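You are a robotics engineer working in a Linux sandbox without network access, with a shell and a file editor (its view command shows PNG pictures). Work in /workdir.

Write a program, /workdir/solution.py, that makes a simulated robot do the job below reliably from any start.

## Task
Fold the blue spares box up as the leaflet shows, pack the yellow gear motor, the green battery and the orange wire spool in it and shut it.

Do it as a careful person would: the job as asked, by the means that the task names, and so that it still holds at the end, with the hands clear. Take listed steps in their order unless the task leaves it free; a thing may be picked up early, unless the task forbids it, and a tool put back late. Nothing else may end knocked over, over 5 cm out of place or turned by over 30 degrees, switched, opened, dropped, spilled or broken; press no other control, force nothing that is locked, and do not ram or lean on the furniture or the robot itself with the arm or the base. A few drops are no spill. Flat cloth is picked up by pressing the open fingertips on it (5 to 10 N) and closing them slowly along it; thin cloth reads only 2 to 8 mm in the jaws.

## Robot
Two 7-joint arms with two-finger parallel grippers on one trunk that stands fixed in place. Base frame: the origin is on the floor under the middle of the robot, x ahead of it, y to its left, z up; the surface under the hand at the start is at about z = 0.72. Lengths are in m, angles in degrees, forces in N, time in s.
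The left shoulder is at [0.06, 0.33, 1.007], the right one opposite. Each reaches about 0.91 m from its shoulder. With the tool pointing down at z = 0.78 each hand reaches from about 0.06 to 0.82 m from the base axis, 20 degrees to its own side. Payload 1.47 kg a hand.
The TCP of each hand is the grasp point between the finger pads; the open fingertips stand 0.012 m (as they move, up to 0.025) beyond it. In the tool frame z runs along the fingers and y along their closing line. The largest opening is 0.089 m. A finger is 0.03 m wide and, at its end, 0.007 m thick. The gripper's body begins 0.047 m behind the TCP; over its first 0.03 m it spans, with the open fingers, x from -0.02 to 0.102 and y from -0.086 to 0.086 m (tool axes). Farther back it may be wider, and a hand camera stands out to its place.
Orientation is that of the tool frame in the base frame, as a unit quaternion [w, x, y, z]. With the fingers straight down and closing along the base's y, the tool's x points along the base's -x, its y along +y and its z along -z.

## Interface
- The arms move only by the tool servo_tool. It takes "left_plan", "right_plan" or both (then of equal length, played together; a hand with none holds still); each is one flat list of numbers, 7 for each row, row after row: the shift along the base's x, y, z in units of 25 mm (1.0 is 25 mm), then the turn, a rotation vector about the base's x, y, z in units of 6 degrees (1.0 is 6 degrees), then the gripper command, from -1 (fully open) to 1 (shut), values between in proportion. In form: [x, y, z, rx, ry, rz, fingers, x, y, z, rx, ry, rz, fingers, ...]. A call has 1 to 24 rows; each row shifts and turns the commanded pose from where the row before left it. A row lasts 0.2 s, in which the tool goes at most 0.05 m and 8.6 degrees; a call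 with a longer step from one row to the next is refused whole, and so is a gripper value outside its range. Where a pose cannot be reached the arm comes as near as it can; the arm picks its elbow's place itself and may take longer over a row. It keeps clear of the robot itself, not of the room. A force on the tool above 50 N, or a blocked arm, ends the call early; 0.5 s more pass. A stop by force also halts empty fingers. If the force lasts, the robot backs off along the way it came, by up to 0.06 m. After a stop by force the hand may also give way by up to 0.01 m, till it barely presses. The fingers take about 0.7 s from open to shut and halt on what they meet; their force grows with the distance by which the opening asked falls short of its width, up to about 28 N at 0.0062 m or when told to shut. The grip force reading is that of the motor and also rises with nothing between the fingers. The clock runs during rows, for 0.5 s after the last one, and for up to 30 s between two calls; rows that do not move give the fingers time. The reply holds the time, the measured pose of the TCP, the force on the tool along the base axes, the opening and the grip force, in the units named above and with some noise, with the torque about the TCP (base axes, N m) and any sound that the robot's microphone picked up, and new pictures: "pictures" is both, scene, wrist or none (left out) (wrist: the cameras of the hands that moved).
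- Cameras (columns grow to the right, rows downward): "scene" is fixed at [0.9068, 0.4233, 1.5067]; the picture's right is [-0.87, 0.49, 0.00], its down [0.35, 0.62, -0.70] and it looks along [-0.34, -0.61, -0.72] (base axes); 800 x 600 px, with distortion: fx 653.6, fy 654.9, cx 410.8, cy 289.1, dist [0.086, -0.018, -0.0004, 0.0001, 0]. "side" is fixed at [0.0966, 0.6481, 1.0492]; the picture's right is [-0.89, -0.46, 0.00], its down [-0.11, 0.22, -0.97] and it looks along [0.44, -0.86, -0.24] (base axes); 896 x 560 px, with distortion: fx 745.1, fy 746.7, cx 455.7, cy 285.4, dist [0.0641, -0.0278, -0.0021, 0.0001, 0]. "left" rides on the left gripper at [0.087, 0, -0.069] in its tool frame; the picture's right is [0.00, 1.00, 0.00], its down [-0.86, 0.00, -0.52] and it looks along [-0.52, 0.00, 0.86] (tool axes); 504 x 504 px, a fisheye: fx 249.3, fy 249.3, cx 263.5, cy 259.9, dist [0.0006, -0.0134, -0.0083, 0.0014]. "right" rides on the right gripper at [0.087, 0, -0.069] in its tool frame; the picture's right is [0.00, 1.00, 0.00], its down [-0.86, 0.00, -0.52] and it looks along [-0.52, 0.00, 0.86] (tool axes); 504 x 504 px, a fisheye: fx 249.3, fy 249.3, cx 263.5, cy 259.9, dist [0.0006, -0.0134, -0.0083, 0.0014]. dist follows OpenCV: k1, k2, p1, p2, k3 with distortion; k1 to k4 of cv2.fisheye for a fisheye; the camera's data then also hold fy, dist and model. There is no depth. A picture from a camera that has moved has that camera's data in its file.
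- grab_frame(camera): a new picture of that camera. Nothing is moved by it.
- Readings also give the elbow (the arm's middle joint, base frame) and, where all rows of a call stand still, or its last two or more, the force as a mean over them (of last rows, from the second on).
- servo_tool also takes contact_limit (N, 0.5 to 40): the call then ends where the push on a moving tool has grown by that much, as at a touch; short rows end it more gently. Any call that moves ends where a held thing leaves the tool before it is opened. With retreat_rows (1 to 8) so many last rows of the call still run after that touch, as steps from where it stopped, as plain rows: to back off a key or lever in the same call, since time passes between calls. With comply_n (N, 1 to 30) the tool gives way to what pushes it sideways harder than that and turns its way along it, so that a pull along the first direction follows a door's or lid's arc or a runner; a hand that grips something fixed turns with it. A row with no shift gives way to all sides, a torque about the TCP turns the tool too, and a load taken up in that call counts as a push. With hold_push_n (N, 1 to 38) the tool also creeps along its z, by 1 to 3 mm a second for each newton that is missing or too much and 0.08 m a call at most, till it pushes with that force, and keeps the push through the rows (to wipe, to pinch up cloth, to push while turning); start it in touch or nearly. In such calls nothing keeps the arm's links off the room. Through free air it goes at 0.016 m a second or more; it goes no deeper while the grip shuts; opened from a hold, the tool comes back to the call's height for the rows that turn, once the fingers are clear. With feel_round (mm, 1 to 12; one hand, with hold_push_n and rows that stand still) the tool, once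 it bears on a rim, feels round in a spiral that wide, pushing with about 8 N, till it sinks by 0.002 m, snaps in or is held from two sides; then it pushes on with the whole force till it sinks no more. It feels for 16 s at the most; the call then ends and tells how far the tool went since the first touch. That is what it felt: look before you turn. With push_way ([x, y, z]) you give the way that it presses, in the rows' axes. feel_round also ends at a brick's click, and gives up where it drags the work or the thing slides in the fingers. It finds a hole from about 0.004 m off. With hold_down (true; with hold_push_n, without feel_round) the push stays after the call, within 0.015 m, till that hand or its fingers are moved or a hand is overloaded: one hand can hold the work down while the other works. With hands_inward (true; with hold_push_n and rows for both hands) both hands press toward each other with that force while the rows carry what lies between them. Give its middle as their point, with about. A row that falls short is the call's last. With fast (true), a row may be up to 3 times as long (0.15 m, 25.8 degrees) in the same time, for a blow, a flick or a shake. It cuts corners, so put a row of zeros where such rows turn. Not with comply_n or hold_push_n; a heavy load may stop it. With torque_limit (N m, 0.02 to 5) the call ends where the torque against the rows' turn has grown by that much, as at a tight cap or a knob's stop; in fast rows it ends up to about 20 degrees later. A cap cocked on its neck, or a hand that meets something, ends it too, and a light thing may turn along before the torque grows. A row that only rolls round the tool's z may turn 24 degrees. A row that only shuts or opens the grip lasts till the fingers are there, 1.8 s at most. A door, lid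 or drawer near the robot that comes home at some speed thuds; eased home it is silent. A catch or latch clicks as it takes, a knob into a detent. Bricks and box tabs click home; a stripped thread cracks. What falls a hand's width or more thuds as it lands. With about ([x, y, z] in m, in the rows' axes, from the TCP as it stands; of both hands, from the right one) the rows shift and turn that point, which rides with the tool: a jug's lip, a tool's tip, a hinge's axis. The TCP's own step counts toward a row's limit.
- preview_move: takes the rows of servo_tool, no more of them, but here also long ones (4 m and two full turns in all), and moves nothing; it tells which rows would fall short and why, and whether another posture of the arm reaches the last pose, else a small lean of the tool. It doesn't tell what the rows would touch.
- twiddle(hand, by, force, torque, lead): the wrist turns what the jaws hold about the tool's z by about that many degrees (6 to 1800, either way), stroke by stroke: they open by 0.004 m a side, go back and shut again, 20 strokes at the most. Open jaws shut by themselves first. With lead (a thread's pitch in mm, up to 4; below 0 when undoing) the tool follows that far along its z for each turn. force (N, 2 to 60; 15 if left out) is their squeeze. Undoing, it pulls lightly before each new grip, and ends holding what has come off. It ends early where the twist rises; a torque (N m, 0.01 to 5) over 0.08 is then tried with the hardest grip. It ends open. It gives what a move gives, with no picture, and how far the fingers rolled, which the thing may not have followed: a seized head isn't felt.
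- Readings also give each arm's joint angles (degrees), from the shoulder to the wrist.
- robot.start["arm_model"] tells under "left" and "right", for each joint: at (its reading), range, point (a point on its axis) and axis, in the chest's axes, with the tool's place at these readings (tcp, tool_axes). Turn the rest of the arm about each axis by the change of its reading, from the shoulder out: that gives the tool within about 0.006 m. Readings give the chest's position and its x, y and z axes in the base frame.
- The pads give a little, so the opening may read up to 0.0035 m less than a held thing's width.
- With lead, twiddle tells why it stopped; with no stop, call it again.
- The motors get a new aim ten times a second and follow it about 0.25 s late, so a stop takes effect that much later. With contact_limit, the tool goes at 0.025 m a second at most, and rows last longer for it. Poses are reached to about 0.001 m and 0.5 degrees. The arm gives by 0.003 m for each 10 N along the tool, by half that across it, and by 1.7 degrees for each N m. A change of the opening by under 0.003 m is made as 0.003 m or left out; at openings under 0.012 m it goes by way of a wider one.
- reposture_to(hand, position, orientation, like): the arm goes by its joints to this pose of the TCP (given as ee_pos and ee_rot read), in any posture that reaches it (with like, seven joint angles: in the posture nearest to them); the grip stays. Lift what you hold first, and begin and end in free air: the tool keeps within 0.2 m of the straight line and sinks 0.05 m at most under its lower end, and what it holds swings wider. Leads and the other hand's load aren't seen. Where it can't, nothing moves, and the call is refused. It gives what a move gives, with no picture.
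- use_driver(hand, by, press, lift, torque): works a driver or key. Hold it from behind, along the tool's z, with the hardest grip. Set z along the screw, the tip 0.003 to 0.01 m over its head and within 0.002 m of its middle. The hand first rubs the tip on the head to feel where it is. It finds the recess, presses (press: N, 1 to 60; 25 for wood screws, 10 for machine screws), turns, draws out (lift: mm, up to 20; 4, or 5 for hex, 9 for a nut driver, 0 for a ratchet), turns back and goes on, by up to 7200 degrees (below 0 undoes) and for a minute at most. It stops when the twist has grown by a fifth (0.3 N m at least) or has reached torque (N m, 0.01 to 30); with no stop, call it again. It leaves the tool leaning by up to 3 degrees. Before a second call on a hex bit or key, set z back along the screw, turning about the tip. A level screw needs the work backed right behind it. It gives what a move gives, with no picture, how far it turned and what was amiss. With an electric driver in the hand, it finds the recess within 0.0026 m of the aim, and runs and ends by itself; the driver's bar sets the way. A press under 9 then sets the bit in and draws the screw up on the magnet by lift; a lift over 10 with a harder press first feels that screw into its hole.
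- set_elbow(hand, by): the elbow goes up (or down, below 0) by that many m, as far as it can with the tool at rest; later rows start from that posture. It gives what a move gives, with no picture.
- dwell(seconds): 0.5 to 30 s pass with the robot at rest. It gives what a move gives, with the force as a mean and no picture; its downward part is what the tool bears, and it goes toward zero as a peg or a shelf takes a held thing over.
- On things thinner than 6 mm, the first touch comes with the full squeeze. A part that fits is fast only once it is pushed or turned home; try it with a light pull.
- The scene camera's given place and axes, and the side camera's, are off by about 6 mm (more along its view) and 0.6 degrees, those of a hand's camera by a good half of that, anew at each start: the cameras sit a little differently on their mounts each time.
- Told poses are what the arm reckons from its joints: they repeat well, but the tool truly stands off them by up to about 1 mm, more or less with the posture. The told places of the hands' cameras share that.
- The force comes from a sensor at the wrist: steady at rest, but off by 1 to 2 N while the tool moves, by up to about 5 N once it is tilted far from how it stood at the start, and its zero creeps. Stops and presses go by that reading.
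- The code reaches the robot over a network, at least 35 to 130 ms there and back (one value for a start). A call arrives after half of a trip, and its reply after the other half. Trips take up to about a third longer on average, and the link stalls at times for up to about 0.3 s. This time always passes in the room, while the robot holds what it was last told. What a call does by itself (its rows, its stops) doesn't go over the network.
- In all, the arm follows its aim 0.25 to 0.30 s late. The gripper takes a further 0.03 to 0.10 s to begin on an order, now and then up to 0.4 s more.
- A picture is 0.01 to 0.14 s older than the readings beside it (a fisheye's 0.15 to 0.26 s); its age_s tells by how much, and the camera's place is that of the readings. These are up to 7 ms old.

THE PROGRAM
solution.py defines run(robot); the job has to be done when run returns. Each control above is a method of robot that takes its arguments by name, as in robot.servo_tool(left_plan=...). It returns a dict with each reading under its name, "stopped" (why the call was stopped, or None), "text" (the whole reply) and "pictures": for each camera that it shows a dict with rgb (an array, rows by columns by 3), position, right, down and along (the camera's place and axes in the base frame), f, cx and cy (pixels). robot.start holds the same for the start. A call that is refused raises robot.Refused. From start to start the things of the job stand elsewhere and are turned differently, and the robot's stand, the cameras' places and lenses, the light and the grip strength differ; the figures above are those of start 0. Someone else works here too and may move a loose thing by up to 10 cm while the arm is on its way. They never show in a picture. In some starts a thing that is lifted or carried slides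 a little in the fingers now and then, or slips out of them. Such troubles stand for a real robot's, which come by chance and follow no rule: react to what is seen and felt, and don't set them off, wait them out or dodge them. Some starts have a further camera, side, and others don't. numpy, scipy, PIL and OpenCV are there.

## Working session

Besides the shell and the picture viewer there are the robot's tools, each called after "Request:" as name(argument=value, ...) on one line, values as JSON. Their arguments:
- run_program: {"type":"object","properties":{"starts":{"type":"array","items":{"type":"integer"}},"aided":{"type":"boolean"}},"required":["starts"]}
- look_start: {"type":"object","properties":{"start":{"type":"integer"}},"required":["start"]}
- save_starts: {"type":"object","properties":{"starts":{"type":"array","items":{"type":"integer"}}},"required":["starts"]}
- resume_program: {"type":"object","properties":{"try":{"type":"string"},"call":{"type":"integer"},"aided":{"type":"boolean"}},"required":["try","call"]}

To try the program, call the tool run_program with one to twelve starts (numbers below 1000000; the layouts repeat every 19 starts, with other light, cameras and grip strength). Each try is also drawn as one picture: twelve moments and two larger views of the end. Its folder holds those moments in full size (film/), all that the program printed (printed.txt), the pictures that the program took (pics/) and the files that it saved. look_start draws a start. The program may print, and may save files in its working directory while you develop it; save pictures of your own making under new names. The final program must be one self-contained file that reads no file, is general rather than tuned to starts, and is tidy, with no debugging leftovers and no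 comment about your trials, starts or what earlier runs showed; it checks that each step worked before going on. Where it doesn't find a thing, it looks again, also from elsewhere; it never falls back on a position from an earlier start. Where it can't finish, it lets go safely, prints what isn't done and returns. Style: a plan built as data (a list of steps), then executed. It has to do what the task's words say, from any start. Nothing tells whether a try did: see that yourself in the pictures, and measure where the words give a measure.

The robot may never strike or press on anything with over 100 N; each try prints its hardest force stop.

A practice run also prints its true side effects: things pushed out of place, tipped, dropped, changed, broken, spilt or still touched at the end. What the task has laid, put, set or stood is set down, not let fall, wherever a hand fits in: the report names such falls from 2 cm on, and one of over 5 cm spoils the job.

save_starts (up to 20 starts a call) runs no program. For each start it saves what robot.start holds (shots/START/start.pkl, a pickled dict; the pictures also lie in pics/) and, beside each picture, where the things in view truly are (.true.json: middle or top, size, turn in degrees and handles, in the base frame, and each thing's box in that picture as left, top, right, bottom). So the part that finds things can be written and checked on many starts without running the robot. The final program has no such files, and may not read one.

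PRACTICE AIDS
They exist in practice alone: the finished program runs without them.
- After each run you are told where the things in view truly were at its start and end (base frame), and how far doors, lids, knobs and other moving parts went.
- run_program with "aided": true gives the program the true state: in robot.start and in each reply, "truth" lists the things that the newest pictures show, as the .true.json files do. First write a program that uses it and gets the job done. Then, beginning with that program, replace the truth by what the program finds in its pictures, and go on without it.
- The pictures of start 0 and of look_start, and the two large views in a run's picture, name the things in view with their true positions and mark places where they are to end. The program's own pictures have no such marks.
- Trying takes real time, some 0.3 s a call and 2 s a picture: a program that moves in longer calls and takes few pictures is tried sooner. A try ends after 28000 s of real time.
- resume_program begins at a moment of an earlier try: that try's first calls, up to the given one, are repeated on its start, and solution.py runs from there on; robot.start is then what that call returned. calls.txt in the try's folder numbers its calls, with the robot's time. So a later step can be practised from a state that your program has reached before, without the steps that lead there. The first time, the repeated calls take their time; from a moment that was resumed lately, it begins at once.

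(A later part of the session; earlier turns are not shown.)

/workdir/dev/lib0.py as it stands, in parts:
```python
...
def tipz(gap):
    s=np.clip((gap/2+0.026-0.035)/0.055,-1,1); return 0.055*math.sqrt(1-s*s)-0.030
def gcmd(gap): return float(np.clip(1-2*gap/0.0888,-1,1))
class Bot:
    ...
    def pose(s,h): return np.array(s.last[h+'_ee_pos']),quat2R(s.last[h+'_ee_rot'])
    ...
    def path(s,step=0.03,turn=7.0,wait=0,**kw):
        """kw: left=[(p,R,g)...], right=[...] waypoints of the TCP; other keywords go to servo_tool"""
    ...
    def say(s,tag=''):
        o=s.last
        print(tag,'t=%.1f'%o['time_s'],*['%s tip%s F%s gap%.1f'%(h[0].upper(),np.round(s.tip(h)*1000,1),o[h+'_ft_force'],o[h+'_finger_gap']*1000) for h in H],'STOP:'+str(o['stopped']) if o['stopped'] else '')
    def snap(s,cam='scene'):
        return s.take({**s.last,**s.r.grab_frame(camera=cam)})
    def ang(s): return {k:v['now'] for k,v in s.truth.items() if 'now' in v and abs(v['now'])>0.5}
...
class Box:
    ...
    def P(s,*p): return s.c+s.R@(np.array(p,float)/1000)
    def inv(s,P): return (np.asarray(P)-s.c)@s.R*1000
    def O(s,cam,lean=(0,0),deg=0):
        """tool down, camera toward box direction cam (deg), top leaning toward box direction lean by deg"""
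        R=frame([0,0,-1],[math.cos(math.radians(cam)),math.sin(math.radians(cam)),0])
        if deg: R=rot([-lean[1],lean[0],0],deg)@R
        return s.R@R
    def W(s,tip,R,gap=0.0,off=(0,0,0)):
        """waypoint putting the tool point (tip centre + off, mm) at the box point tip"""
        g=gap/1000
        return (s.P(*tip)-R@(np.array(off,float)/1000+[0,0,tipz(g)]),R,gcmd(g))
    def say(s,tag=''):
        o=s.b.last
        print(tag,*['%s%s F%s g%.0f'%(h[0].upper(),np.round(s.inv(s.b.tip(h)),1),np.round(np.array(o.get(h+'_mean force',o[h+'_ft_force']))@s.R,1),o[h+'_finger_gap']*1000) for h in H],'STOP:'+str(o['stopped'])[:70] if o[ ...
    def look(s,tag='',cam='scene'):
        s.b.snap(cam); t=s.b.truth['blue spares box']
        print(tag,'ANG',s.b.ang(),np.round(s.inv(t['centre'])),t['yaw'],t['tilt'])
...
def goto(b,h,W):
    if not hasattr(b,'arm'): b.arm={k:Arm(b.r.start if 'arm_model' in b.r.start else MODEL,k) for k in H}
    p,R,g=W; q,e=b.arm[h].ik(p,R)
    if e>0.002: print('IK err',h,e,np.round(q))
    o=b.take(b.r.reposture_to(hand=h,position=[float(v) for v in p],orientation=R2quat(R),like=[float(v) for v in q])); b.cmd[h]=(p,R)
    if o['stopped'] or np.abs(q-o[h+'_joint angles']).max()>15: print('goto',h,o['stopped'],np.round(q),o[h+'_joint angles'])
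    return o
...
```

Request:
run_program(starts=[8], aided=true)

```text
start 8: the program ran to its end; ended at 38 s after 23 calls; force stops 0; side effects: spares is still touched; spares left side is still touched; picture: runs/009_start8/film.png
truly, at the start (base frame, m): blue spares box middle [0.363, 0.038, 0.721], turned -92.0 degrees; yellow gear motor middle [0.534, -0.153, 0.735], turned -176.0 degrees; blue spares box inside top [0.364, 0.038, 0.723], turned -92.0 degrees; green battery middle [0.448, -0.156, 0.733], turned 94.0 degrees; orange wire spool middle [0.361, -0.162, 0.738], turned 94.0 degrees; blue spares box left back ear middle [0.448, 0.137, 0.721], turned to 0.0 degrees (shut 90.0, open 0.0); blue spares box back wall middle [0.445, 0.035, 0.721], turned to -0.0 degrees (shut 90.0, open 0.0); blue spares box left lid wing middle [0.528, 0.124, 0.721], turned to 0.0 degrees (shut 90.0, open 0.0); blue spares box lid middle [0.522, 0.032, 0.721], turned to -0.0 degrees (shut 90.0, open 0.0); blue spares box left side middle [0.367, 0.14, 0.721], turned to 0.0 degrees (shut 90.0, open 0.0); blue spares box lid flap middle [0.594, 0.029, 0.721], turned to 0.0 degrees (shut 90.0, open 0.0); blue spares box right back ear middle [0.441, -0.067, 0.721], turned to 0.0 degrees (shut 90.0, open 0.0); blue spares box right lid wing middle [0.521, -0.06, 0.721], turned to 0.0 degrees (shut 90.0, open 0.0); blue spares box left front ear middle [0.283, 0.143, 0.721], turned to -0.0 degrees (shut 90.0, open 0.0); blue spares box front wall middle [0.281, 0.041, 0.721], turned to -0.0 degrees (shut 90.0, open 0.0); blue spares box right side middle [0.359, -0.064, 0.721], turned to 0.0 degrees (shut 90.0, open 0.0)
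truly, at the end (base frame, m): blue spares box middle [0.364, 0.038, 0.723], turned -92.0 degrees; yellow gear motor middle [0.534, -0.153, 0.735], turned -176.0 degrees; blue spares box inside top [0.365, 0.038, 0.725], turned -92.0 degrees; green battery middle [0.448, -0.156, 0.733], turned 94.0 degrees; orange wire spool middle [0.361, -0.162, 0.738], turned 94.0 degrees; blue spares box left side middle [0.367, 0.14, 0.731], turned to 14.5 degrees (shut 90.0, open 0.0); blue spares box right side middle [0.36, -0.064, 0.721], turned to 1.6 degrees (shut 90.0, open 0.0); blue spares box left back ear middle [0.448, 0.137, 0.731], turned to 0.1 degrees (shut 90.0, open 0.0); blue spares box right back ear middle [0.442, -0.066, 0.722], turned to 0.2 degrees (shut 90.0, open 0.0); blue spares box left front ear middle [0.283, 0.142, 0.731], turned to -0.0 degrees (shut 90.0, open 0.0); blue spares box right front ear middle [0.276, -0.061, 0.722], turned to 0.0 degrees (shut 90.0, open 0.0); blue spares box back wall middle [0.446, 0.036, 0.724], turned to 0.6 degrees (shut 90.0, open 0.0); blue spares box front wall middle [0.281, 0.041, 0.723], turned to 0.1 degrees (shut 90.0, open 0.0); blue spares box wall top middle [0.257, 0.042, 0.723], turned to -0.0 degrees (shut 90.0, open 0.0); blue spares box inner wall middle [0.234, 0.042, 0.724], turned to -0.0 degrees (shut 90.0, open 0.0); picking tray middle [0.446, -0.157, 0.724], turned 94.0 degrees
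truly, parts that move: blue spares box left back ear turns from 90 (shut) to 0 (open) degrees: 0 at the start, 0 to 0.1 on the way, 0.1 at the end; blue spares box back wall turns from 90 (shut) to 0 (open) degrees: -0 at the start, -0 to 0.6 on the way, 0.6 at the end; blue spares box left lid wing turns from 90 (shut) to 0 (open) degrees: 0 at the start, 0 to 0 on the way, 0 at the end; blue spares box lid turns from 90 (shut) to 0 (open) degrees: -0 at the start, -0 to -0 on the way, -0 at the end; blue spares box left side turns from 90 (shut) to 0 (open) degrees: 0 at the start, 0 to 14.5 on the way, 14.5 at the end; blue spares box lid flap turns from 90 (shut) to 0 (open) degrees: 0 at the start, 0 to 0 on the way, 0 at the end; blue spares box right back ear turns from 90 (shut) to 0 (open) degrees: 0 at the start, 0 to 0.2 on the way, 0.2 at the end; blue spares box right lid wing turns from 90 (shut) to 0 (open) degrees: 0 at the start, 0 to 0 on the way, 0 at the end
[19.8, -5.5, 6.4, 153.9, -1.2, 32.4, 115.4][34.2, 3.8, 9.6, 146.6, 42.5, 20.1, 96.5] L[-144.9    0.5   60.4] F[0.1 0.1 0.2] g0 R[55.9 -0.  64.8] F[-1.3  1.1 -0.1] g0 
press L[-142.3   -0.6    7. ] F[-0.  -0.1 -0. ] g0 R[55.9  0.6  7.2] F[ 4.7 -5.9 25.7] g0 
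edge L[-140.5   -0.5    0.7] F[-0.2  0.1 -0.2] g0 R[55.6  1.   7.2] F[ 4.5 -6.  27.9] g0 STOP:stopped in row 4 (left hand): the force on the tool changed by as much
[-125.5   -0.5    0.4]
a0 [-122.9    0.3    0. ] L[-137.9    0.4    0.5] F[-6.1  0.1  1.4] g0 R[55.6  1.   7.2] F[ 4.9 -5.1 29.6] g0 
a2 [-122.9    0.3    0.5] L[-137.9    0.3    1. ] F[-5.8  0.7 -0.3] g0 R[55.6  1.   7.2] F[ 4.9 -5.1 29.6] g0 
a4 [-122.8    0.2    1.9] L[-137.8    0.2    2.4] F[-5.7  0.8 -0.7] g0 R[55.5  1.1  7.2] F[ 4.8 -5.1 29.6] g0 
a6 [-122.8    0.2    2.4] L[-137.7    0.2    2.9] F[-5.7  0.9 -0.9] g0 R[55.5  1.1  7.2] F[ 4.8 -5.  29.6] g0 
a8 [-122.9    0.3    3.5] L[-137.9    0.3    4. ] F[-5.6  0.7 -1.1] g0 R[55.6  1.2  7.2] F[ 4.8 -5.  29.6] g0 
 ANG {'left side': 5.1} [-1.  1.  1.] -92.0 0
a10 [-122.5    0.     4.7] L[-137.5    0.     5.3] F[-7.3  1.5 -1.3] g0 R[55.6  1.4  7.3] F[ 4.9 -5.  29.6] g0 
a13 [-122.3    0.     6.8] L[-137.3    0.1    7.4] F[-7.   1.7 -1.6] g0 R[55.5  1.3  7.3] F[ 5.  -5.2 29.8] g0 
a16 [-122.1   -0.2    7.7] L[-137.1   -0.2    8.3] F[-7.9  1.1 -1.7] g0 R[55.5  1.4  7.4] F[ 5.1 -5.2 29.9] g0 
 ANG {'left side': 9.2} [-1.  1.  2.] -92.0 0
a20 [-122.    -0.2   10.5] L[-137.    -0.2   11.1] F[-8.1  0.8 -1.8] g0 R[55.6  1.4  7.5] F[ 5.2 -5.2 30.2] g0 
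a25 [-121.6   -0.1   12.6] L[-136.6   -0.1   13.3] F[-9.9  1.4 -1.6] g0 R[55.6  1.5  7.5] F[ 5.3 -5.2 30.3] g0 
a30 [-121.1   -0.5   15.1] L[-136.1   -0.5   15.8] F[-12.    1.4  -1.3] g0 R[55.7  1.6  7.5] F[ 5.4 -5.2 30.4] g0 
 ANG {'back wall': 0.6, 'left side': 14.5, 'right side': 1.6} [-0.  1.  3.] -92.0 1
```

```bash
cd /workdir
cat > dev/e2.py <<'E'
def run(robot):
    b=Bot(robot); B=Box(b)
    RL=B.O(180,(1,0),1.5); RR=B.O(90,(1,0),30)
    L=lambda x,z:B.W((x,0,z),RL,0,(-15,0,0))
    def pad():
        p,R=b.pose('left'); return np.round(B.inv(p+R@[-0.015,0,tipz(0)]),1)
    Rw=lambda z:B.W((25,0,z),RR,0)
    goto(b,'left',L(-170,180)); goto(b,'right',B.W((150,0,180),RR))
    b.path(left=[L(-130,60)],right=[Rw(60)])
    b.path(left=[L(-127,6)],right=[Rw(10)])
    b.path(right=[Rw(0)],step=0.002,contact_limit=2)
    b.path(right=[(None,None,None)],wait=5,hold_push_n=30,hold_down=True,push_way=[0,0,-1]); B.say('press')
    b.path(left=[L(-127,-3)],step=0.002,contact_limit=2)
    z=pad()[2]+0.3
    b.path(left=[L(-127,z+0.5)],wait=1)
    b.path(left=[L(-115,z)],step=0.001,contact_limit=3); B.say('edge'); print(pad())
    x0=pad()[0]
    r=39.7
    def arc(a,d=7.0):
        a=math.radians(a); return L(x0+r-(r-d)*math.cos(a),z+(r-d)*math.sin(a))
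    for a in (0,8,16,24,32,40,48,56,64):
        b.path(left=[arc(a)],step=0.002,wait=3); B.say(f'a{a} {pad()}')
        if a>20: B.look()
    if b.ang().get('left side',0)<15: return
    b.path(left=[L(-128,z+30)],step=0.004,wait=3); B.look('rel')
    b.path(left=[L(-128,z+2)],step=0.01)
    b.path(left=[L(-112,z+3)],step=0.004,wait=2); B.say(); B.look()
    def face(a,rho=28):
        a=math.radians(a); u=np.array([-math.cos(a),math.sin(a)]); n=np.array([-math.sin(a),-math.cos(a)])
        q=np.array([-81.5,1.5])+rho*u+1.5*n
        return L(q[0],q[1])
    for a in (100,120,140,160):
        b.path(left=[face(k) for k in range(70,a+1,5)],wait=3); B.say(f'f{a} {pad()}'); B.look()
        b.path(left=[face(k) for k in range(a,69,-5)]+[L(-125,20)],wait=3); B.look('rel')
    robot.dwell(seconds=10); B.look('10s')
    robot.dwell(seconds=30); B.look('40s')
E
cat dev/lib0.py dev/e2.py > solution.py
```

```text
(no output)
```

Request:
run_program(starts=[8], aided=true)

```text
start 8: the program ran to its end; ended at 118 s after 49 calls; force stops 0; side effects: spares is still touched; picture: runs/010_start8/film.png
truly, at the start (base frame, m): blue spares box middle [0.363, 0.038, 0.721], turned -92.0 degrees; yellow gear motor middle [0.534, -0.153, 0.735], turned -176.0 degrees; blue spares box inside top [0.364, 0.038, 0.723], turned -92.0 degrees; green battery middle [0.448, -0.156, 0.733], turned 94.0 degrees; orange wire spool middle [0.361, -0.162, 0.738], turned 94.0 degrees; blue spares box left back ear middle [0.448, 0.137, 0.721], turned to 0.0 degrees (shut 90.0, open 0.0); blue spares box back wall middle [0.445, 0.035, 0.721], turned to -0.0 degrees (shut 90.0, open 0.0); blue spares box left lid wing middle [0.528, 0.124, 0.721], turned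 to 0.0 degrees (shut 90.0, open 0.0); blue spares box lid middle [0.522, 0.032, 0.721], turned to -0.0 degrees (shut 90.0, open 0.0); blue spares box left side middle [0.367, 0.14, 0.721], turned to 0.0 degrees (shut 90.0, open 0.0); blue spares box lid flap middle [0.594, 0.029, 0.721], turned to 0.0 degrees (shut 90.0, open 0.0); blue spares box right back ear middle [0.441, -0.067, 0.721], turned to 0.0 degrees (shut 90.0, open 0.0); blue spares box right lid wing middle [0.521, -0.06, 0.721], turned to 0.0 degrees (shut 90.0, open 0.0); blue spares box left front ear middle [0.283, 0.143, 0.721], turned to -0.0 degrees (shut 90.0, open 0.0); blue spares box front wall middle [0.281, 0.041, 0.721], turned to -0.0 degrees (shut 90.0, open 0.0); blue spares box right side middle [0.359, -0.064, 0.721], turned to 0.0 degrees (shut 90.0, open 0.0)
truly, at the end (base frame, m): blue spares box middle [0.365, 0.04, 0.721], turned -92.0 degrees; yellow gear motor middle [0.534, -0.153, 0.735], turned -176.0 degrees; blue spares box inside top [0.367, 0.04, 0.723], turned -92.0 degrees; green battery middle [0.448, -0.156, 0.733], turned 94.0 degrees; orange wire spool middle [0.361, -0.162, 0.738], turned 94.0 degrees; blue spares box left side middle [0.368, 0.124, 0.742], turned to 82.3 degrees (shut 90.0, open 0.0); blue spares box right side middle [0.362, -0.062, 0.722], turned to 0.2 degrees (shut 90.0, open 0.0); blue spares box back wall middle [0.447, 0.037, 0.721], turned to 0.1 degrees (shut 90.0, open 0.0); blue spares box front wall middle [0.283, 0.043, 0.722], turned to 0.0 degrees (shut 90.0, open 0.0); blue spares box left front ear middle [0.286, 0.134, 0.741], turned to -16.3 degrees (shut 90.0, open 0.0); blue spares box left back ear middle [0.449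, 0.127, 0.741], turned to -16.3 degrees (shut 90.0, open 0.0); blue spares box right back ear middle [0.443, -0.065, 0.722], turned to 0.2 degrees (shut 90.0, open 0.0); blue spares box right front ear middle [0.278, -0.059, 0.722], turned to 0.0 degrees (shut 90.0, open 0.0); blue spares box wall top middle [0.259, 0.043, 0.722], turned to -0.0 degrees (shut 90.0, open 0.0); blue spares box inner wall middle [0.236, 0.044, 0.722], turned to -0.0 degrees (shut 90.0, open 0.0); blue spares box lid middle [0.524, 0.034, 0.722], turned to -0.1 degrees (shut 90.0, open 0.0)
truly, parts that move: blue spares box left back ear turns from 90 (shut) to 0 (open) degrees: 0 at the start, -32.1 to 0.1 on the way, -16.3 at the end; blue spares box back wall turns from 90 (shut) to 0 (open) degrees: -0 at the start, -0 to 0.2 on the way, 0.1 at the end; blue spares box left lid wing turns from 90 (shut) to 0 (open) degrees: 0 at the start, 0 to 0 on the way, 0 at the end; blue spares box lid turns from 90 (shut) to 0 (open) degrees: -0 at the start, -0.1 to -0 on the way, -0.1 at the end; blue spares box left side turns from 90 (shut) to 0 (open) degrees: 0 at the start, 0 to 148.2 on the way, 82.3 at the end; blue spares box lid flap turns from 90 (shut) to 0 (open) degrees: 0 at the start, 0 to 0 on the way, 0 at the end; blue spares box right back ear turns from 90 (shut) to 0 (open) degrees: 0 at the start, 0 to 0.2 on the way, 0.2 at the end; blue spares box right lid wing turns from 90 (shut) to 0 (open) degrees: 0 at the start, 0 to 0 on the way, 0 at the end
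] F[ 7.1 -4.7 30.2] g0 
a16 [-122.2    0.6    7.5] L[-137.2    0.5    8.1] F[-14.    2.5  -0.8] g0 R[24.5  0.9  3.2] F[ 7.  -4.7 30.1] g0 
a24 [-120.7    0.3   12.3] L[-135.7    0.1   13. ] F[-15.8   2.9  -0.2] g0 R[24.6  1.   3.2] F[ 7.1 -4.6 30.1] g0 
 ANG {'left side': 17.2} [0. 0. 1.] -92.0 0
a32 [-119.4    0.3   16.3] L[-134.3    0.1   16.9] F[-16.7   1.4   1.7] g0 R[24.6  1.   3.2] F[ 7.1 -4.4 30.1] g0 
 ANG {'left side': 22.9} [0. 0. 1.] -92.0 0
a40 [-116.2    0.3   22. ] L[-131.1    0.2   22.6] F[-18.2   0.5   5.8] g0 R[24.6  1.2  3.2] F[ 6.6 -4.7 30.7] g0 
 ANG {'left side': 32.3} [0. 0. 1.] -92.0 0
a48 [-113.2    0.4   26.3] L[-128.2    0.2   26.9] F[-19.1  -0.4   9.7] g0 R[24.7  1.2  3.2] F[ 6.7 -4.5 30.6] g0 
 ANG {'left side': 39.6} [-0.  1.  1.] -92.0 0
a56 [-108.7    0.5   31.1] L[-123.6    0.4   31.7] F[-18.5  -2.5  14.4] g0 R[24.8  1.3  3.2] F[ 6.7 -4.3 30.4] g0 
 ANG {'left side': 48.9} [-0.  1.  1.] -92.0 0
a64 [-103.4    0.9   35.3] L[-118.4    0.8   35.8] F[-16.6  -5.5  18.6] g0 R[24.8  1.4  3.2] F[ 6.6 -4.  30.2] g0 
 ANG {'left side': 58.5} [-0.  1.  1.] -92.0 0
rel ANG {'left side': 27.1} [-0.  1.  1.] -92.0 0
 L[-132.8    0.2    4.5] F[-13.9  -1.4   6.1] g0 R[24.6  1.8  3.2] F[ 6.2 -3.8 30.1] g0 
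 ANG {'left side': 29.7} [-0.  1.  1.] -92.0 0
f100 [-80.4  -0.3  27.9] L[-95.4  -0.3  28.4] F[-4.5 -1.1 -0.7] g0 R[24.6  1.7  3.1] F[ 6.  -3.8 30. ] g0 
 ANG {'left side': 95.9} [-0.  1.  1.] -92.0 0
rel ANG {'left side': 49.2} [-0.  1.  1.] -92.0 0
f120 [-69.3   0.2  26.2] L[-84.3   0.2  26.7] F[-4.4  0.6  0.1] g0 R[24.4  1.9  3.1] F[ 5.5 -3.3 29.7] g0 
 ANG {'left side': 119.5} [-0.  1.  1.] -92.0 0
rel ANG {'left side': 62.2} [-1.  1.  1.] -92.0 0
f140 [-62.7   0.6  21.4] L[-77.7   0.5  21.9] F[-6.3 -0.8  4.1] g0 R[24.2  2.1  3.1] F[ 5.  -2.7 29.3] g0 
 ANG {'left back ear': -4.6, 'left side': 136.8, 'left front ear': -4.6} [-1.  1.  1.] -92.0 0
rel ANG {'left back ear': -1.1, 'left side': 73.2, 'left front ear': -1.1} [-1.  1.  1.] -92.0 0
f160 [-58.6   0.8  17.1] L[-73.6   0.8  17.6] F[-12.2  -3.7  15.9] g0 R[23.8  2.4  3.3] F[ 4.5 -2.  28.7] g0 
 ANG {'left back ear': -32.1, 'left side': 148.2, 'left front ear': -32.2} [-1.  2.  1.] -92.0 0
rel ANG {'left back ear': -16.3, 'left side': 82.3, 'left front ear': -16.3} [-1.  2.  1.] -92.0 0
10s ANG {'left back ear': -16.3, 'left side': 82.3, 'left front ear': -16.3} [-1.  2.  1.] -92.0 0
40s ANG {'left back ear': -16.3, 'left side': 82.3, 'left front ear': -16.3} [-2.  2.  1.] -92.0 0
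```

```bash
cd /workdir
grep -n "" runs/010_start8/calls.txt | sed -n 30,49p | tr '\n' ';'
cat > dev/e4.py <<'E'
def run(robot):
    b=Bot(robot); B=Box(b,(0.364,0.039,-92))
    RL=B.O(180,(1,0),1.5)
    L=lambda x,z:B.W((x,0,z),RL,0,(-15,0,0))
    def face(a,rho=30):
        a=math.radians(a); u=np.array([-math.cos(a),math.sin(a)]); n=np.array([-math.sin(a),-math.cos(a)])
        q=np.array([-81.5,1.5])+rho*u+1.5*n
        return L(q[0],q[1])
    B.look('start')
    up=lambda a:b.path(left=[face(k) for k in range(70,a+1,5)],wait=1)
    dn=lambda a:b.path(left=[face(k) for k in range(a,69,-5)]+[L(-125,20)],wait=2)
    up(135); B.say(); B.look('135'); dn(135); B.look('rel')
    for t in (5,30):
        up(135); robot.dwell(seconds=t); b.path(left=[(None,None,None)],wait=2); B.say(); B.look('135'); dn(135); B.look(f'rel after {t}')
    for i in range(6): up(135); dn(135)
    B.look('6 cycles')
E
cat dev/lib0.py dev/e4.py > solution.py
```

```text
30:30 45.7 s servo_tool;31:31 45.8 s grab_frame;32:32 48.8 s servo_tool;33:33 48.8 s grab_frame;34:34 52.4 s servo_tool;35:35 52.5 s grab_frame;36:36 56.3 s servo_tool;37:37 56.3 s grab_frame;38:38 60.7 s servo_tool;39:39 60.8 s grab_frame;40:40 65.4 s servo_tool;41:41 65.4 s grab_frame;42:42 70.6 s servo_tool;43:43 70.7 s grab_frame;44:44 76.1 s servo_tool;45:45 76.1 s grab_frame;46:46 86.7 s dwell;47:47 87.0 s grab_frame;48:48 117.5 s dwell;49:49 117.6 s grab_frame;
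```

Request:
resume_program(try="runs/010_start8", call=36, aided=true)

```text
start 8: the program ran to its end; ended at 167 s after 30 calls; force stops 0; side effects: spares is still touched; picture: runs/011_start8/film.png
truly, at the start (base frame, m): blue spares box middle [0.363, 0.038, 0.721], turned -92.0 degrees; yellow gear motor middle [0.534, -0.153, 0.735], turned -176.0 degrees; blue spares box inside top [0.364, 0.038, 0.723], turned -92.0 degrees; green battery middle [0.448, -0.156, 0.733], turned 94.0 degrees; orange wire spool middle [0.361, -0.162, 0.738], turned 94.0 degrees; blue spares box left back ear middle [0.448, 0.137, 0.721], turned to 0.0 degrees (shut 90.0, open 0.0); blue spares box back wall middle [0.445, 0.035, 0.721], turned to -0.0 degrees (shut 90.0, open 0.0); blue spares box left lid wing middle [0.528, 0.124, 0.721], turned to 0.0 degrees (shut 90.0, open 0.0); blue spares box lid middle [0.522, 0.032, 0.721], turned to -0.0 degrees (shut 90.0, open 0.0); blue spares box left side middle [0.367, 0.14, 0.721], turned to 0.0 degrees (shut 90.0, open 0.0); blue spares box lid flap middle [0.594, 0.029, 0.721], turned to 0.0 degrees (shut 90.0, open 0.0); blue spares box right back ear middle [0.441, -0.067, 0.721], turned to 0.0 degrees (shut 90.0, open 0.0); blue spares box right lid wing middle [0.521, -0.06, 0.721], turned to 0.0 degrees (shut 90.0, open 0.0); blue spares box left front ear middle [0.283, 0.143, 0.721], turned to -0.0 degrees (shut 90.0, open 0.0); blue spares box front wall middle [0.281, 0.041, 0.721], turned to -0.0 degrees (shut 90.0, open 0.0); blue spares box right side middle [0.359, -0.064, 0.721], turned to 0.0 degrees (shut 90.0, open 0.0)
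truly, at the end (base frame, m): blue spares box middle [0.365, 0.04, 0.721], turned -92.0 degrees; yellow gear motor middle [0.534, -0.153, 0.735], turned -176.0 degrees; blue spares box inside top [0.367, 0.04, 0.723], turned -92.0 degrees; green battery middle [0.448, -0.156, 0.733], turned 94.0 degrees; orange wire spool middle [0.361, -0.162, 0.738], turned 94.0 degrees; blue spares box left side middle [0.369, 0.125, 0.742], turned to 80.0 degrees (shut 90.0, open 0.0); blue spares box right side middle [0.362, -0.062, 0.722], turned to 0.2 degrees (shut 90.0, open 0.0); blue spares box back wall middle [0.448, 0.037, 0.721], turned to 0.1 degrees (shut 90.0, open 0.0); blue spares box front wall middle [0.283, 0.043, 0.722], turned to 0.0 degrees (shut 90.0, open 0.0); blue spares box left front ear middle [0.285, 0.128, 0.742], turned to -0.7 degrees (shut 90.0, open 0.0); blue spares box left back ear middle [0.45, 0.122, 0.741], turned to -0.6 degrees (shut 90.0, open 0.0); blue spares box right back ear middle [0.443, -0.065, 0.722], turned to 0.2 degrees (shut 90.0, open 0.0); blue spares box right front ear middle [0.278, -0.059, 0.722], turned to 0.0 degrees (shut 90.0, open 0.0); blue spares box wall top middle [0.259, 0.044, 0.722], turned to -0.0 degrees (shut 90.0, open 0.0); blue spares box inner wall middle [0.236, 0.044, 0.722], turned to -0.0 degrees (shut 90.0, open 0.0); blue spares box lid middle [0.525, 0.034, 0.722], turned to -0.1 degrees (shut 90.0, open 0.0)
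truly, parts that move: blue spares box left back ear turns from 90 (shut) to 0 (open) degrees: 0 at the start, -0.6 to 0.1 on the way, -0.6 at the end; blue spares box back wall turns from 90 (shut) to 0 (open) degrees: -0 at the start, -0 to 0.2 on the way, 0.1 at the end; blue spares box left lid wing turns from 90 (shut) to 0 (open) degrees: 0 at the start, 0 to 0 on the way, 0 at the end; blue spares box lid turns from 90 (shut) to 0 (open) degrees: -0 at the start, -0.1 to -0 on the way, -0.1 at the end; blue spares box left side turns from 90 (shut) to 0 (open) degrees: 0 at the start, 0 to 134.5 on the way, 80 at the end; blue spares box lid flap turns from 90 (shut) to 0 (open) degrees: 0 at the start, 0 to 0 on the way, 0 at the end; blue spares box right back ear turns from 90 (shut) to 0 (open) degrees: 0 at the start, 0 to 0.2 on the way, 0.2 at the end; blue spares box right lid wing turns from 90 (shut) to 0 (open) degrees: 0 at the start, 0 to 0 on the way, 0 at the end
start ANG {'left side': 62.2} [0. 0. 1.] -92.0 0
 L[-76.7   0.3  23.8] F[-2.8 -1.1  1.9] g0 R[25.   1.4  3.4] F[ 5.  -2.7 29.2] g0 
135 ANG {'left side': 133.7} [0. 0. 1.] -92.0 0
rel ANG {'left side': 70.2} [0. 0. 1.] -92.0 0
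 L[-76.9   0.4  24.3] F[-1.6  0.2  2.2] g0 R[24.5  1.7  3.4] F[ 4.2 -2.1 28.7] g0 
135 ANG {'left side': 133.1} [-0.  1.  1.] -92.0 0
rel after 5 ANG {'left side': 78.4} [-0.  1.  1.] -92.0 0
 L[-76.8   0.5  24.2] F[-3.1  0.6  0.9] g0 R[24.1  1.8  3.3] F[ 3.3 -1.3 28.1] g0 
135 ANG {'left side': 134.1} [-0.  1.  1.] -92.0 0
rel after 30 ANG {'left side': 79.8} [-0.  1.  1.] -92.0 0
6 cycles ANG {'left side': 80.0, 'left back ear': -0.6, 'left front ear': -0.7} [-1.  1.  1.] -92.0 0
```

```bash
cd /workdir
cat > dev/prim.py <<'E'
def cs(a): return math.cos(math.radians(a)),math.sin(math.radians(a))
OTHER={'left':'right','right':'left'}
class Job:
    def __init__(s,robot):
        s.r=robot; s.b=Bot(robot)
        if 'blue spares box' not in s.b.truth: s.b.snap()
        s.B=Box(s.b)
    def look(s,tag,cams=('scene',)):
        for c in cams[1:]: s.b.snap(c)
        s.B.look(tag,cams[0]); s.B=Box(s.b)
    def go(s,h,*W,**kw): return s.b.path(**{h:list(W)},**kw)
    def up(s,h,dz=0.10,**kw): return s.go(h,(s.b.cmd[h][0]+[0,0,dz],None,None),**kw)
    def park(s,h,dy=190):
        sg=1 if h=='left' else -1
        p,R=s.b.cmd[h]; z=s.B.c[2]+0.19
        if p[2]<z: s.go(h,(np.r_[p[:2],z],None,None))
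        q=s.B.P(0,sg*dy,190); s.go(h,(q,None,None))
    def turn(s,h,W):
        """free-air change of posture, high and on the hand's own side"""
        p,R,g=W; sg=1 if h=='left' else -1
        s.park(h); goto(s.b,h,(s.b.cmd[h][0],R,g))
    def over(s,h,W,z=90):
        p,R,g=W; s.go(h,(p+[0,0,z/1000],R,g))
    def hold(s,h,xy,R,gap=0,n=30,z0=3):
        B=s.B; low=max((R@np.array([x,y*(gap/2+4),0]))[2]*-1 for x in(-15,15) for y in(-1,1))
        W=lambda z:B.W((*xy,z+low),R,gap)
        s.over(h,W(z0),75); s.go(h,W(z0+5))
        s.go(h,W(z0-5),step=0.002,contact_limit=3)
        s.go(h,(None,None,None),wait=5,hold_push_n=n,hold_down=True,push_way=[0,0,-1])
        s.b.cmd[h]=s.b.pose(h)
    def Rlift(s,n): return s.B.O(math.degrees(math.atan2(n[1],n[0])),(-n[0],-n[1]),1.5)
    def lift(s,h,hinge,n,r,top,d):
        """raise the flat panel's edge by friction and let go"""
        B=s.B; hinge=np.array(hinge,float); n=np.array(n,float); R=s.Rlift(n)
        L=lambda u,z:B.W((*(hinge+n*u),z),R,0,(-15,0,0))
        def at():
            p,Rm=s.b.pose(h); q=B.inv(p+Rm@[-0.015,0,tipz(0)]); return (q[:2]-hinge)@n,q[2]
        s.over(h,L(r+8,0),75); s.go(h,L(r+8,6))
        s.go(h,L(r+8,-3),step=0.002,contact_limit=2); z=at()[1]+0.4
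        s.go(h,L(r+8,z+0.6),wait=1)
        s.go(h,L(r-8,z),step=0.001,contact_limit=3); u0=at()[0]
        arc=lambda a,k=1:L(u0-r+(r-d*k)*cs(a)[0],z+(r-d*k)*cs(a)[1])
        s.go(h,arc(0),step=0.003,wait=1); B.say('edge %.1f'%(u0-r))
        s.go(h,*[arc(a) for a in np.linspace(0,top,12)[1:]],step=0.004,wait=6); B.say('lifted')
        s.go(h,L(r+10,z+r*cs(top)[1]),step=0.01); s.go(h,L(r+10,4),step=0.01)
        return L
    def wall(s,L,h,r,a0,a1,rho=30):
        def W(a):
            c,n=cs(a)
            return L(r*c+1.5*n,max(4,1.5+r*n-(r-rho))) if a<=90 else L(rho*c+1.5*n,1.5+rho*n-1.5*c)
        k=max(2,int(abs(a1-a0)/6)+1)
        s.go(h,*[W(a) for a in np.linspace(a0,a1,k)],wait=1)
    def side(s,sx,top=143):
        B=s.B
        RH=B.O(90-sx*-45,(-sx,1),30)
        s.turn('left',(None,RH,1.0)); s.turn('right',(None,s.Rlift((sx,0)),1.0))
        s.hold('left',(-sx*28,12),RH); B.say('hold')
        L=s.lift('right',(sx*81.5,0),(sx,0),39.7,42,6)
        s.look('set')
        s.wall(L,'right',39.7,15,top); s.r.dwell(seconds=6); B.say('over'); s.look('over')
        s.wall(L,'right',39.7,top,75); s.up('right',0.08); s.up('left',0.08); s.look('side')
    def ear(s,h,sx,sy,top=138,rho=30):
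        B=s.B; R=B.O(90*sy); Rb=B.R.T@R
        V=np.array([(x,y,0) for x in(-15,15) for y in(-7,7)]+[(x,y,0) for x in(-8,8) for y in(-12,12)],float)@Rb.T
        def W(a,off=0,z=9):
            c,n=cs(a); u=np.array([-sx*n,sy*c,0]); m=np.array([sx*c,sy*n,0])
            dd=-V@m; w=np.exp((dd-dd.max())/3); t=(w@V)/w.sum()
            return B.W(np.array([sx*83,sy*58.5,z])+u*(rho-t@u)+m*(1.5+dd.max()+off),R)
        s.over(h,W(-12,12),70); s.go(h,W(-12,12))
        s.go(h,*[W(a) for a in np.linspace(-12,top,20)],wait=1); s.r.dwell(seconds=5); B.say('ear'); s.look('ear over')
        s.go(h,*[W(a) for a in np.linspace(top,70,9)],W(70,4,80))
    def ears(s,sy):
        B=s.B; h='right' if sy<0 else 'left'; g=OTHER[h]
        RH=B.O(-90*sy,(0,-sy),25)
        s.turn(g,(None,RH,gcmd(0.06))); s.turn(h,(None,B.O(90*sy),1.0))
        s.hold(g,(0,-sy*35),RH,60); B.say('hold')
        for sx in (1,-1): s.ear(h,sx,sy)
        s.up(g,0.08); s.look('ears')
E
cat > dev/e5.py <<'E'
def run(robot):
    J=Job(robot)
    J.side(1); J.side(-1); J.ears(-1); J.ears(1)
E
cat dev/lib0.py dev/prim.py dev/e5.py > solution.py
```

```text
(no output)
```

Request:
run_program(starts=[11], aided=true)

```text
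start 11: the program ran to its end; ended at 222 s after 100 calls; force stops 0; side effects: none; picture: runs/012_start11/film.png
truly, at the start (base frame, m): blue spares box middle [0.48, -0.029, 0.721], turned -16.0 degrees; yellow gear motor middle [0.617, -0.308, 0.735], turned 180.0 degrees; blue spares box inside top [0.481, -0.027, 0.723], turned -16.0 degrees; green battery middle [0.531, -0.306, 0.733], turned 90.0 degrees; orange wire spool middle [0.444, -0.305, 0.738], turned 90.0 degrees; blue spares box back wall middle [0.503, 0.051, 0.721], turned to -0.0 degrees (shut 90.0, open 0.0); blue spares box left back ear middle [0.404, 0.077, 0.721], turned to 0.0 degrees (shut 90.0, open 0.0); blue spares box left side middle [0.382, -0.001, 0.721], turned to 0.0 degrees (shut 90.0, open 0.0); blue spares box lid middle [0.523, 0.125, 0.721], turned to -0.0 degrees (shut 90.0, open 0.0); blue spares box front wall middle [0.458, -0.108, 0.721], turned to -0.0 degrees (shut 90.0, open 0.0); blue spares box left lid wing middle [0.435, 0.152, 0.721], turned to 0.0 degrees (shut 90.0, open 0.0); blue spares box right back ear middle [0.6, 0.022, 0.721], turned to 0.0 degrees (shut 90.0, open 0.0); blue spares box right side middle [0.579, -0.056, 0.721], turned to 0.0 degrees (shut 90.0, open 0.0); blue spares box left front ear middle [0.359, -0.082, 0.721], turned to -0.0 degrees (shut 90.0, open 0.0); blue spares box wall top middle [0.452, -0.131, 0.721], turned to -0.0 degrees (shut 90.0, open 0.0); blue spares box right lid wing middle [0.613, 0.102, 0.721], turned to 0.0 degrees (shut 90.0, open 0.0)
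truly, at the end (base frame, m): blue spares box middle [0.49, -0.034, 0.721], turned -16.0 degrees; yellow gear motor middle [0.617, -0.308, 0.735], turned 180.0 degrees; blue spares box inside top [0.491, -0.033, 0.723], turned -16.0 degrees; green battery middle [0.531, -0.306, 0.733], turned 90.0 degrees; orange wire spool middle [0.444, -0.305, 0.738], turned 90.0 degrees; blue spares box front wall middle [0.468, -0.114, 0.722], turned to 0.1 degrees (shut 90.0, open 0.0); blue spares box wall top middle [0.462, -0.137, 0.722], turned to -0.0 degrees (shut 90.0, open 0.0); blue spares box inner wall middle [0.455, -0.159, 0.722], turned to -0.0 degrees (shut 90.0, open 0.0); blue spares box left back ear middle [0.414, 0.072, 0.722], turned to 0.2 degrees (shut 90.0, open 0.0); blue spares box back wall middle [0.513, 0.045, 0.722], turned to 0.0 degrees (shut 90.0, open 0.0); blue spares box left front ear middle [0.37, -0.087, 0.722], turned to 0.0 degrees (shut 90.0, open 0.0); blue spares box right front ear middle [0.566, -0.143, 0.722], turned to 0.0 degrees (shut 90.0, open 0.0); blue spares box left side middle [0.392, -0.007, 0.722], turned to 0.2 degrees (shut 90.0, open 0.0); blue spares box right side middle [0.589, -0.062, 0.722], turned to 0.2 degrees (shut 90.0, open 0.0); blue spares box left lid wing middle [0.446, 0.146, 0.722], turned to -0.0 degrees (shut 90.0, open 0.0); blue spares box lid middle [0.534, 0.119, 0.722], turned to -0.0 degrees (shut 90.0, open 0.0)
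truly, parts that move: blue spares box back wall turns from 90 (shut) to 0 (open) degrees: -0 at the start, -0 to 0.2 on the way, 0 at the end; blue spares box left back ear turns from 90 (shut) to 0 (open) degrees: 0 at the start, 0 to 0.2 on the way, 0.2 at the end; blue spares box left side turns from 90 (shut) to 0 (open) degrees: 0 at the start, 0 to 0.3 on the way, 0.2 at the end; blue spares box lid turns from 90 (shut) to 0 (open) degrees: -0 at the start, -0.1 to -0 on the way, -0 at the end; blue spares box front wall turns from 90 (shut) to 0 (open) degrees: -0 at the start, -0 to 0.1 on the way, 0.1 at the end; blue spares box left lid wing turns from 90 (shut) to 0 (open) degrees: 0 at the start, 0 to 0 on the way, -0 at the end; blue spares box right back ear turns from 90 (shut) to 0 (open) degrees: 0 at the start, 0 to 0.2 on the way, 0.2 at the end; blue spares box right side turns from 90 (shut) to 0 (open) degrees: 0 at the start, 0 to 2.6 on the way, 0.2 at the end
hold L[-27.5  12.    9.7] F[-8.2  4.3 25.4] g0 R[  -0.4 -190.   178.5] F[-0.1 -0.1  0.1] g89 
edge 2.5 L[-26.9  11.6   9.7] F[-7.9  4.  28.6] g0 R[138.4   0.3   3.2] F[ 8.5  1.7 -0.2] g0 
lifted L[-26.7  11.5   9.7] F[-7.4  3.6 28.2] g0 R[124.    0.2  23. ] F[-0.1  0.1 -0.3] g0 
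set ANG {} [ 1. -1.  1.] -16.0 0
over L[-26.4  11.3   9.6] F[-8.   3.9 30.2] g0 R[73.   0.4 20.9] F[-0.1  0.1 -0.1] g0 
over ANG {} [1. 0. 1.] -16.0 0
side ANG {} [0. 0. 1.] -16.0 0
hold L[30.8 11.2  9.7] F[-8.2  3.4 23.5] g0 R[  -1.2 -190.2  165.8] F[ 0.  -0.  -0.1] g0 
edge -1.8 L[32.9 10.8  9.6] F[-6.7  2.7 29.6] g0 R[-133.1    0.     0.3] F[-7.8 -1.6  4. ] g0 
lifted L[34.4 10.2  9.8] F[-4.1  1.7 28.3] g0 R[-119.5    0.1   22.6] F[-0.  -0.  -0.2] g0 
set ANG {} [ 6. -2.  1.] -16.0 0
over L[34.7 10.1  9.8] F[-5.7  2.2 30.5] g0 R[-73.5   0.7  20.4] F[-0.1  0.2  0.1] g0 
over ANG {} [0. 0. 1.] -16.0 0
side ANG {} [0. 0. 2.] -16.0 0
hold L[ 2.  35.1  8.2] F[-7.9  2.6 23. ] g64 R[   0.3 -189.6  166. ] F[-0.2 -0.1 -0.1] g0 
ear L[ 2.6 34.9  8.3] F[-8.2  2.4 29.2] g64 R[ 52.3 -49.2   9.3] F[-0.5 -0.2 -0.3] g0 
ear over ANG {} [ 2. -0.  1.] -16.0 0
ear L[ 1.  35.   8.4] F[-7.1  2.  28.5] g64 R[-51.9 -49.7   9.3] F[ 0.1 -0.1  0. ] g0 
ear over ANG {} [0. 0. 1.] -16.0 0
ears ANG {} [0. 0. 2.] -16.0 0
hold L[ -0.6 189.8 169.3] F[ 0.  -0.   0.2] g60 R[  1.5 -35.7   8.5] F[-4.5 -4.9 24.5] g64 
ear L[51.8 49.1  8.8] F[ 0.1 -0.1 -0.3] g0 R[  1.7 -35.3   8.5] F[-5.6 -4.8 30.1] g64 
ear over ANG {} [1. 0. 1.] -16.0 0
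ear L[-52.7  48.1   8.7] F[-0.2  0.1  0.3] g0 R[  1.4 -35.3   8.3] F[-5.2 -3.9 29.4] g64 
ear over ANG {} [-0.  1.  1.] -16.0 0
ears ANG {} [0. 0. 1.] -16.0 0
```

```bash
cd /workdir
python3 - <<'E'
s=open('/workdir/dev/prim.py').read()
a=s.index("        s.go(h,(None,None,None),wait=5,hold_push_n=n"); b=s.index("    def Rlift")
s=s[:a]+'''        for k in (0.4,0.75,1,1):
            f=s.b.F(h)-f0; p=s.b.cmd[h][0]+np.r_[f[:2],0]/1600*(k>0.4); keep=p[:2].copy()
            s.go(h,(p,None,None),wait=3,hold_push_n=n*k,hold_down=True,push_way=[0,0,-1])
            s.b.cmd[h]=(np.r_[keep,s.b.cmd[h][0][2]],R)
'''+s[b:]
s=s.replace("s.over(h,W(z0),75); s.go(h,W(z0+5))","s.over(h,W(z0),75); s.go(h,W(z0+5),wait=2); f0=s.b.F(h)")
a=s.index("        s.over(h,L(r+8,0),75)"); b=s.index("        s.go(h,L(r+10,z+r*cs(top)")
s=s[:a]+'''        s.over(h,L(r+8,0),75); s.go(h,L(r+8,6),wait=2); f0=s.b.F(h)
        def F():
            f=(np.array(s.b.last[h+'_mean force'])-f0)@B.R; return np.array([f[:2]@n,f[2]])
        s.go(h,L(r+8,-3),step=0.002,contact_limit=4); z=at()[1]; c=np.array([r+3,z]); log=['z%.1f'%z]
        for i in range(12):
            s.go(h,L(*c),step=0.003,wait=2); f=F(); log.append('%.1f,%.1f:%.1f,%.1f'%(*at(),*f))
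            if f[0]>d-1.5: break
            c+=[-min(3.5,(d-f[0])/1.5),np.clip((f[1]-1.0)/3.5,-0.7,1)]
        u0,z=at(); log.append('|'); a=0
        for i in range(20):
            ax=np.array(cs(a)); c=c+np.array([-ax[1],ax[0]])*3.0-ax*np.clip((d-f@ax)/2.0,-1,2)
            s.go(h,L(*c),step=0.002,wait=2); f=F(); u,w=at(); a=math.degrees(math.atan2(w-z,u-u0+r)); log.append('%.1f,%.1f:%.1f,%.1f'%(u,w,*f))
            if np.hypot(*f)<2: print(*log); raise RuntimeError('slipped')
            if a>top: break
        print(*log); s.r.dwell(seconds=2)
'''+s[b:]
s=s.replace("39.7,42,6)","39.7,33,13)")
open('/workdir/dev/prim.py','w').write(s)
E
cat > dev/e5.py <<'E'
def run(robot):
    J=Job(robot)
    J.side(1); J.side(-1); J.ears(-1); J.ears(1)
E
cat dev/lib0.py dev/prim.py dev/e5.py > solution.py
```

```text
(no output)
```

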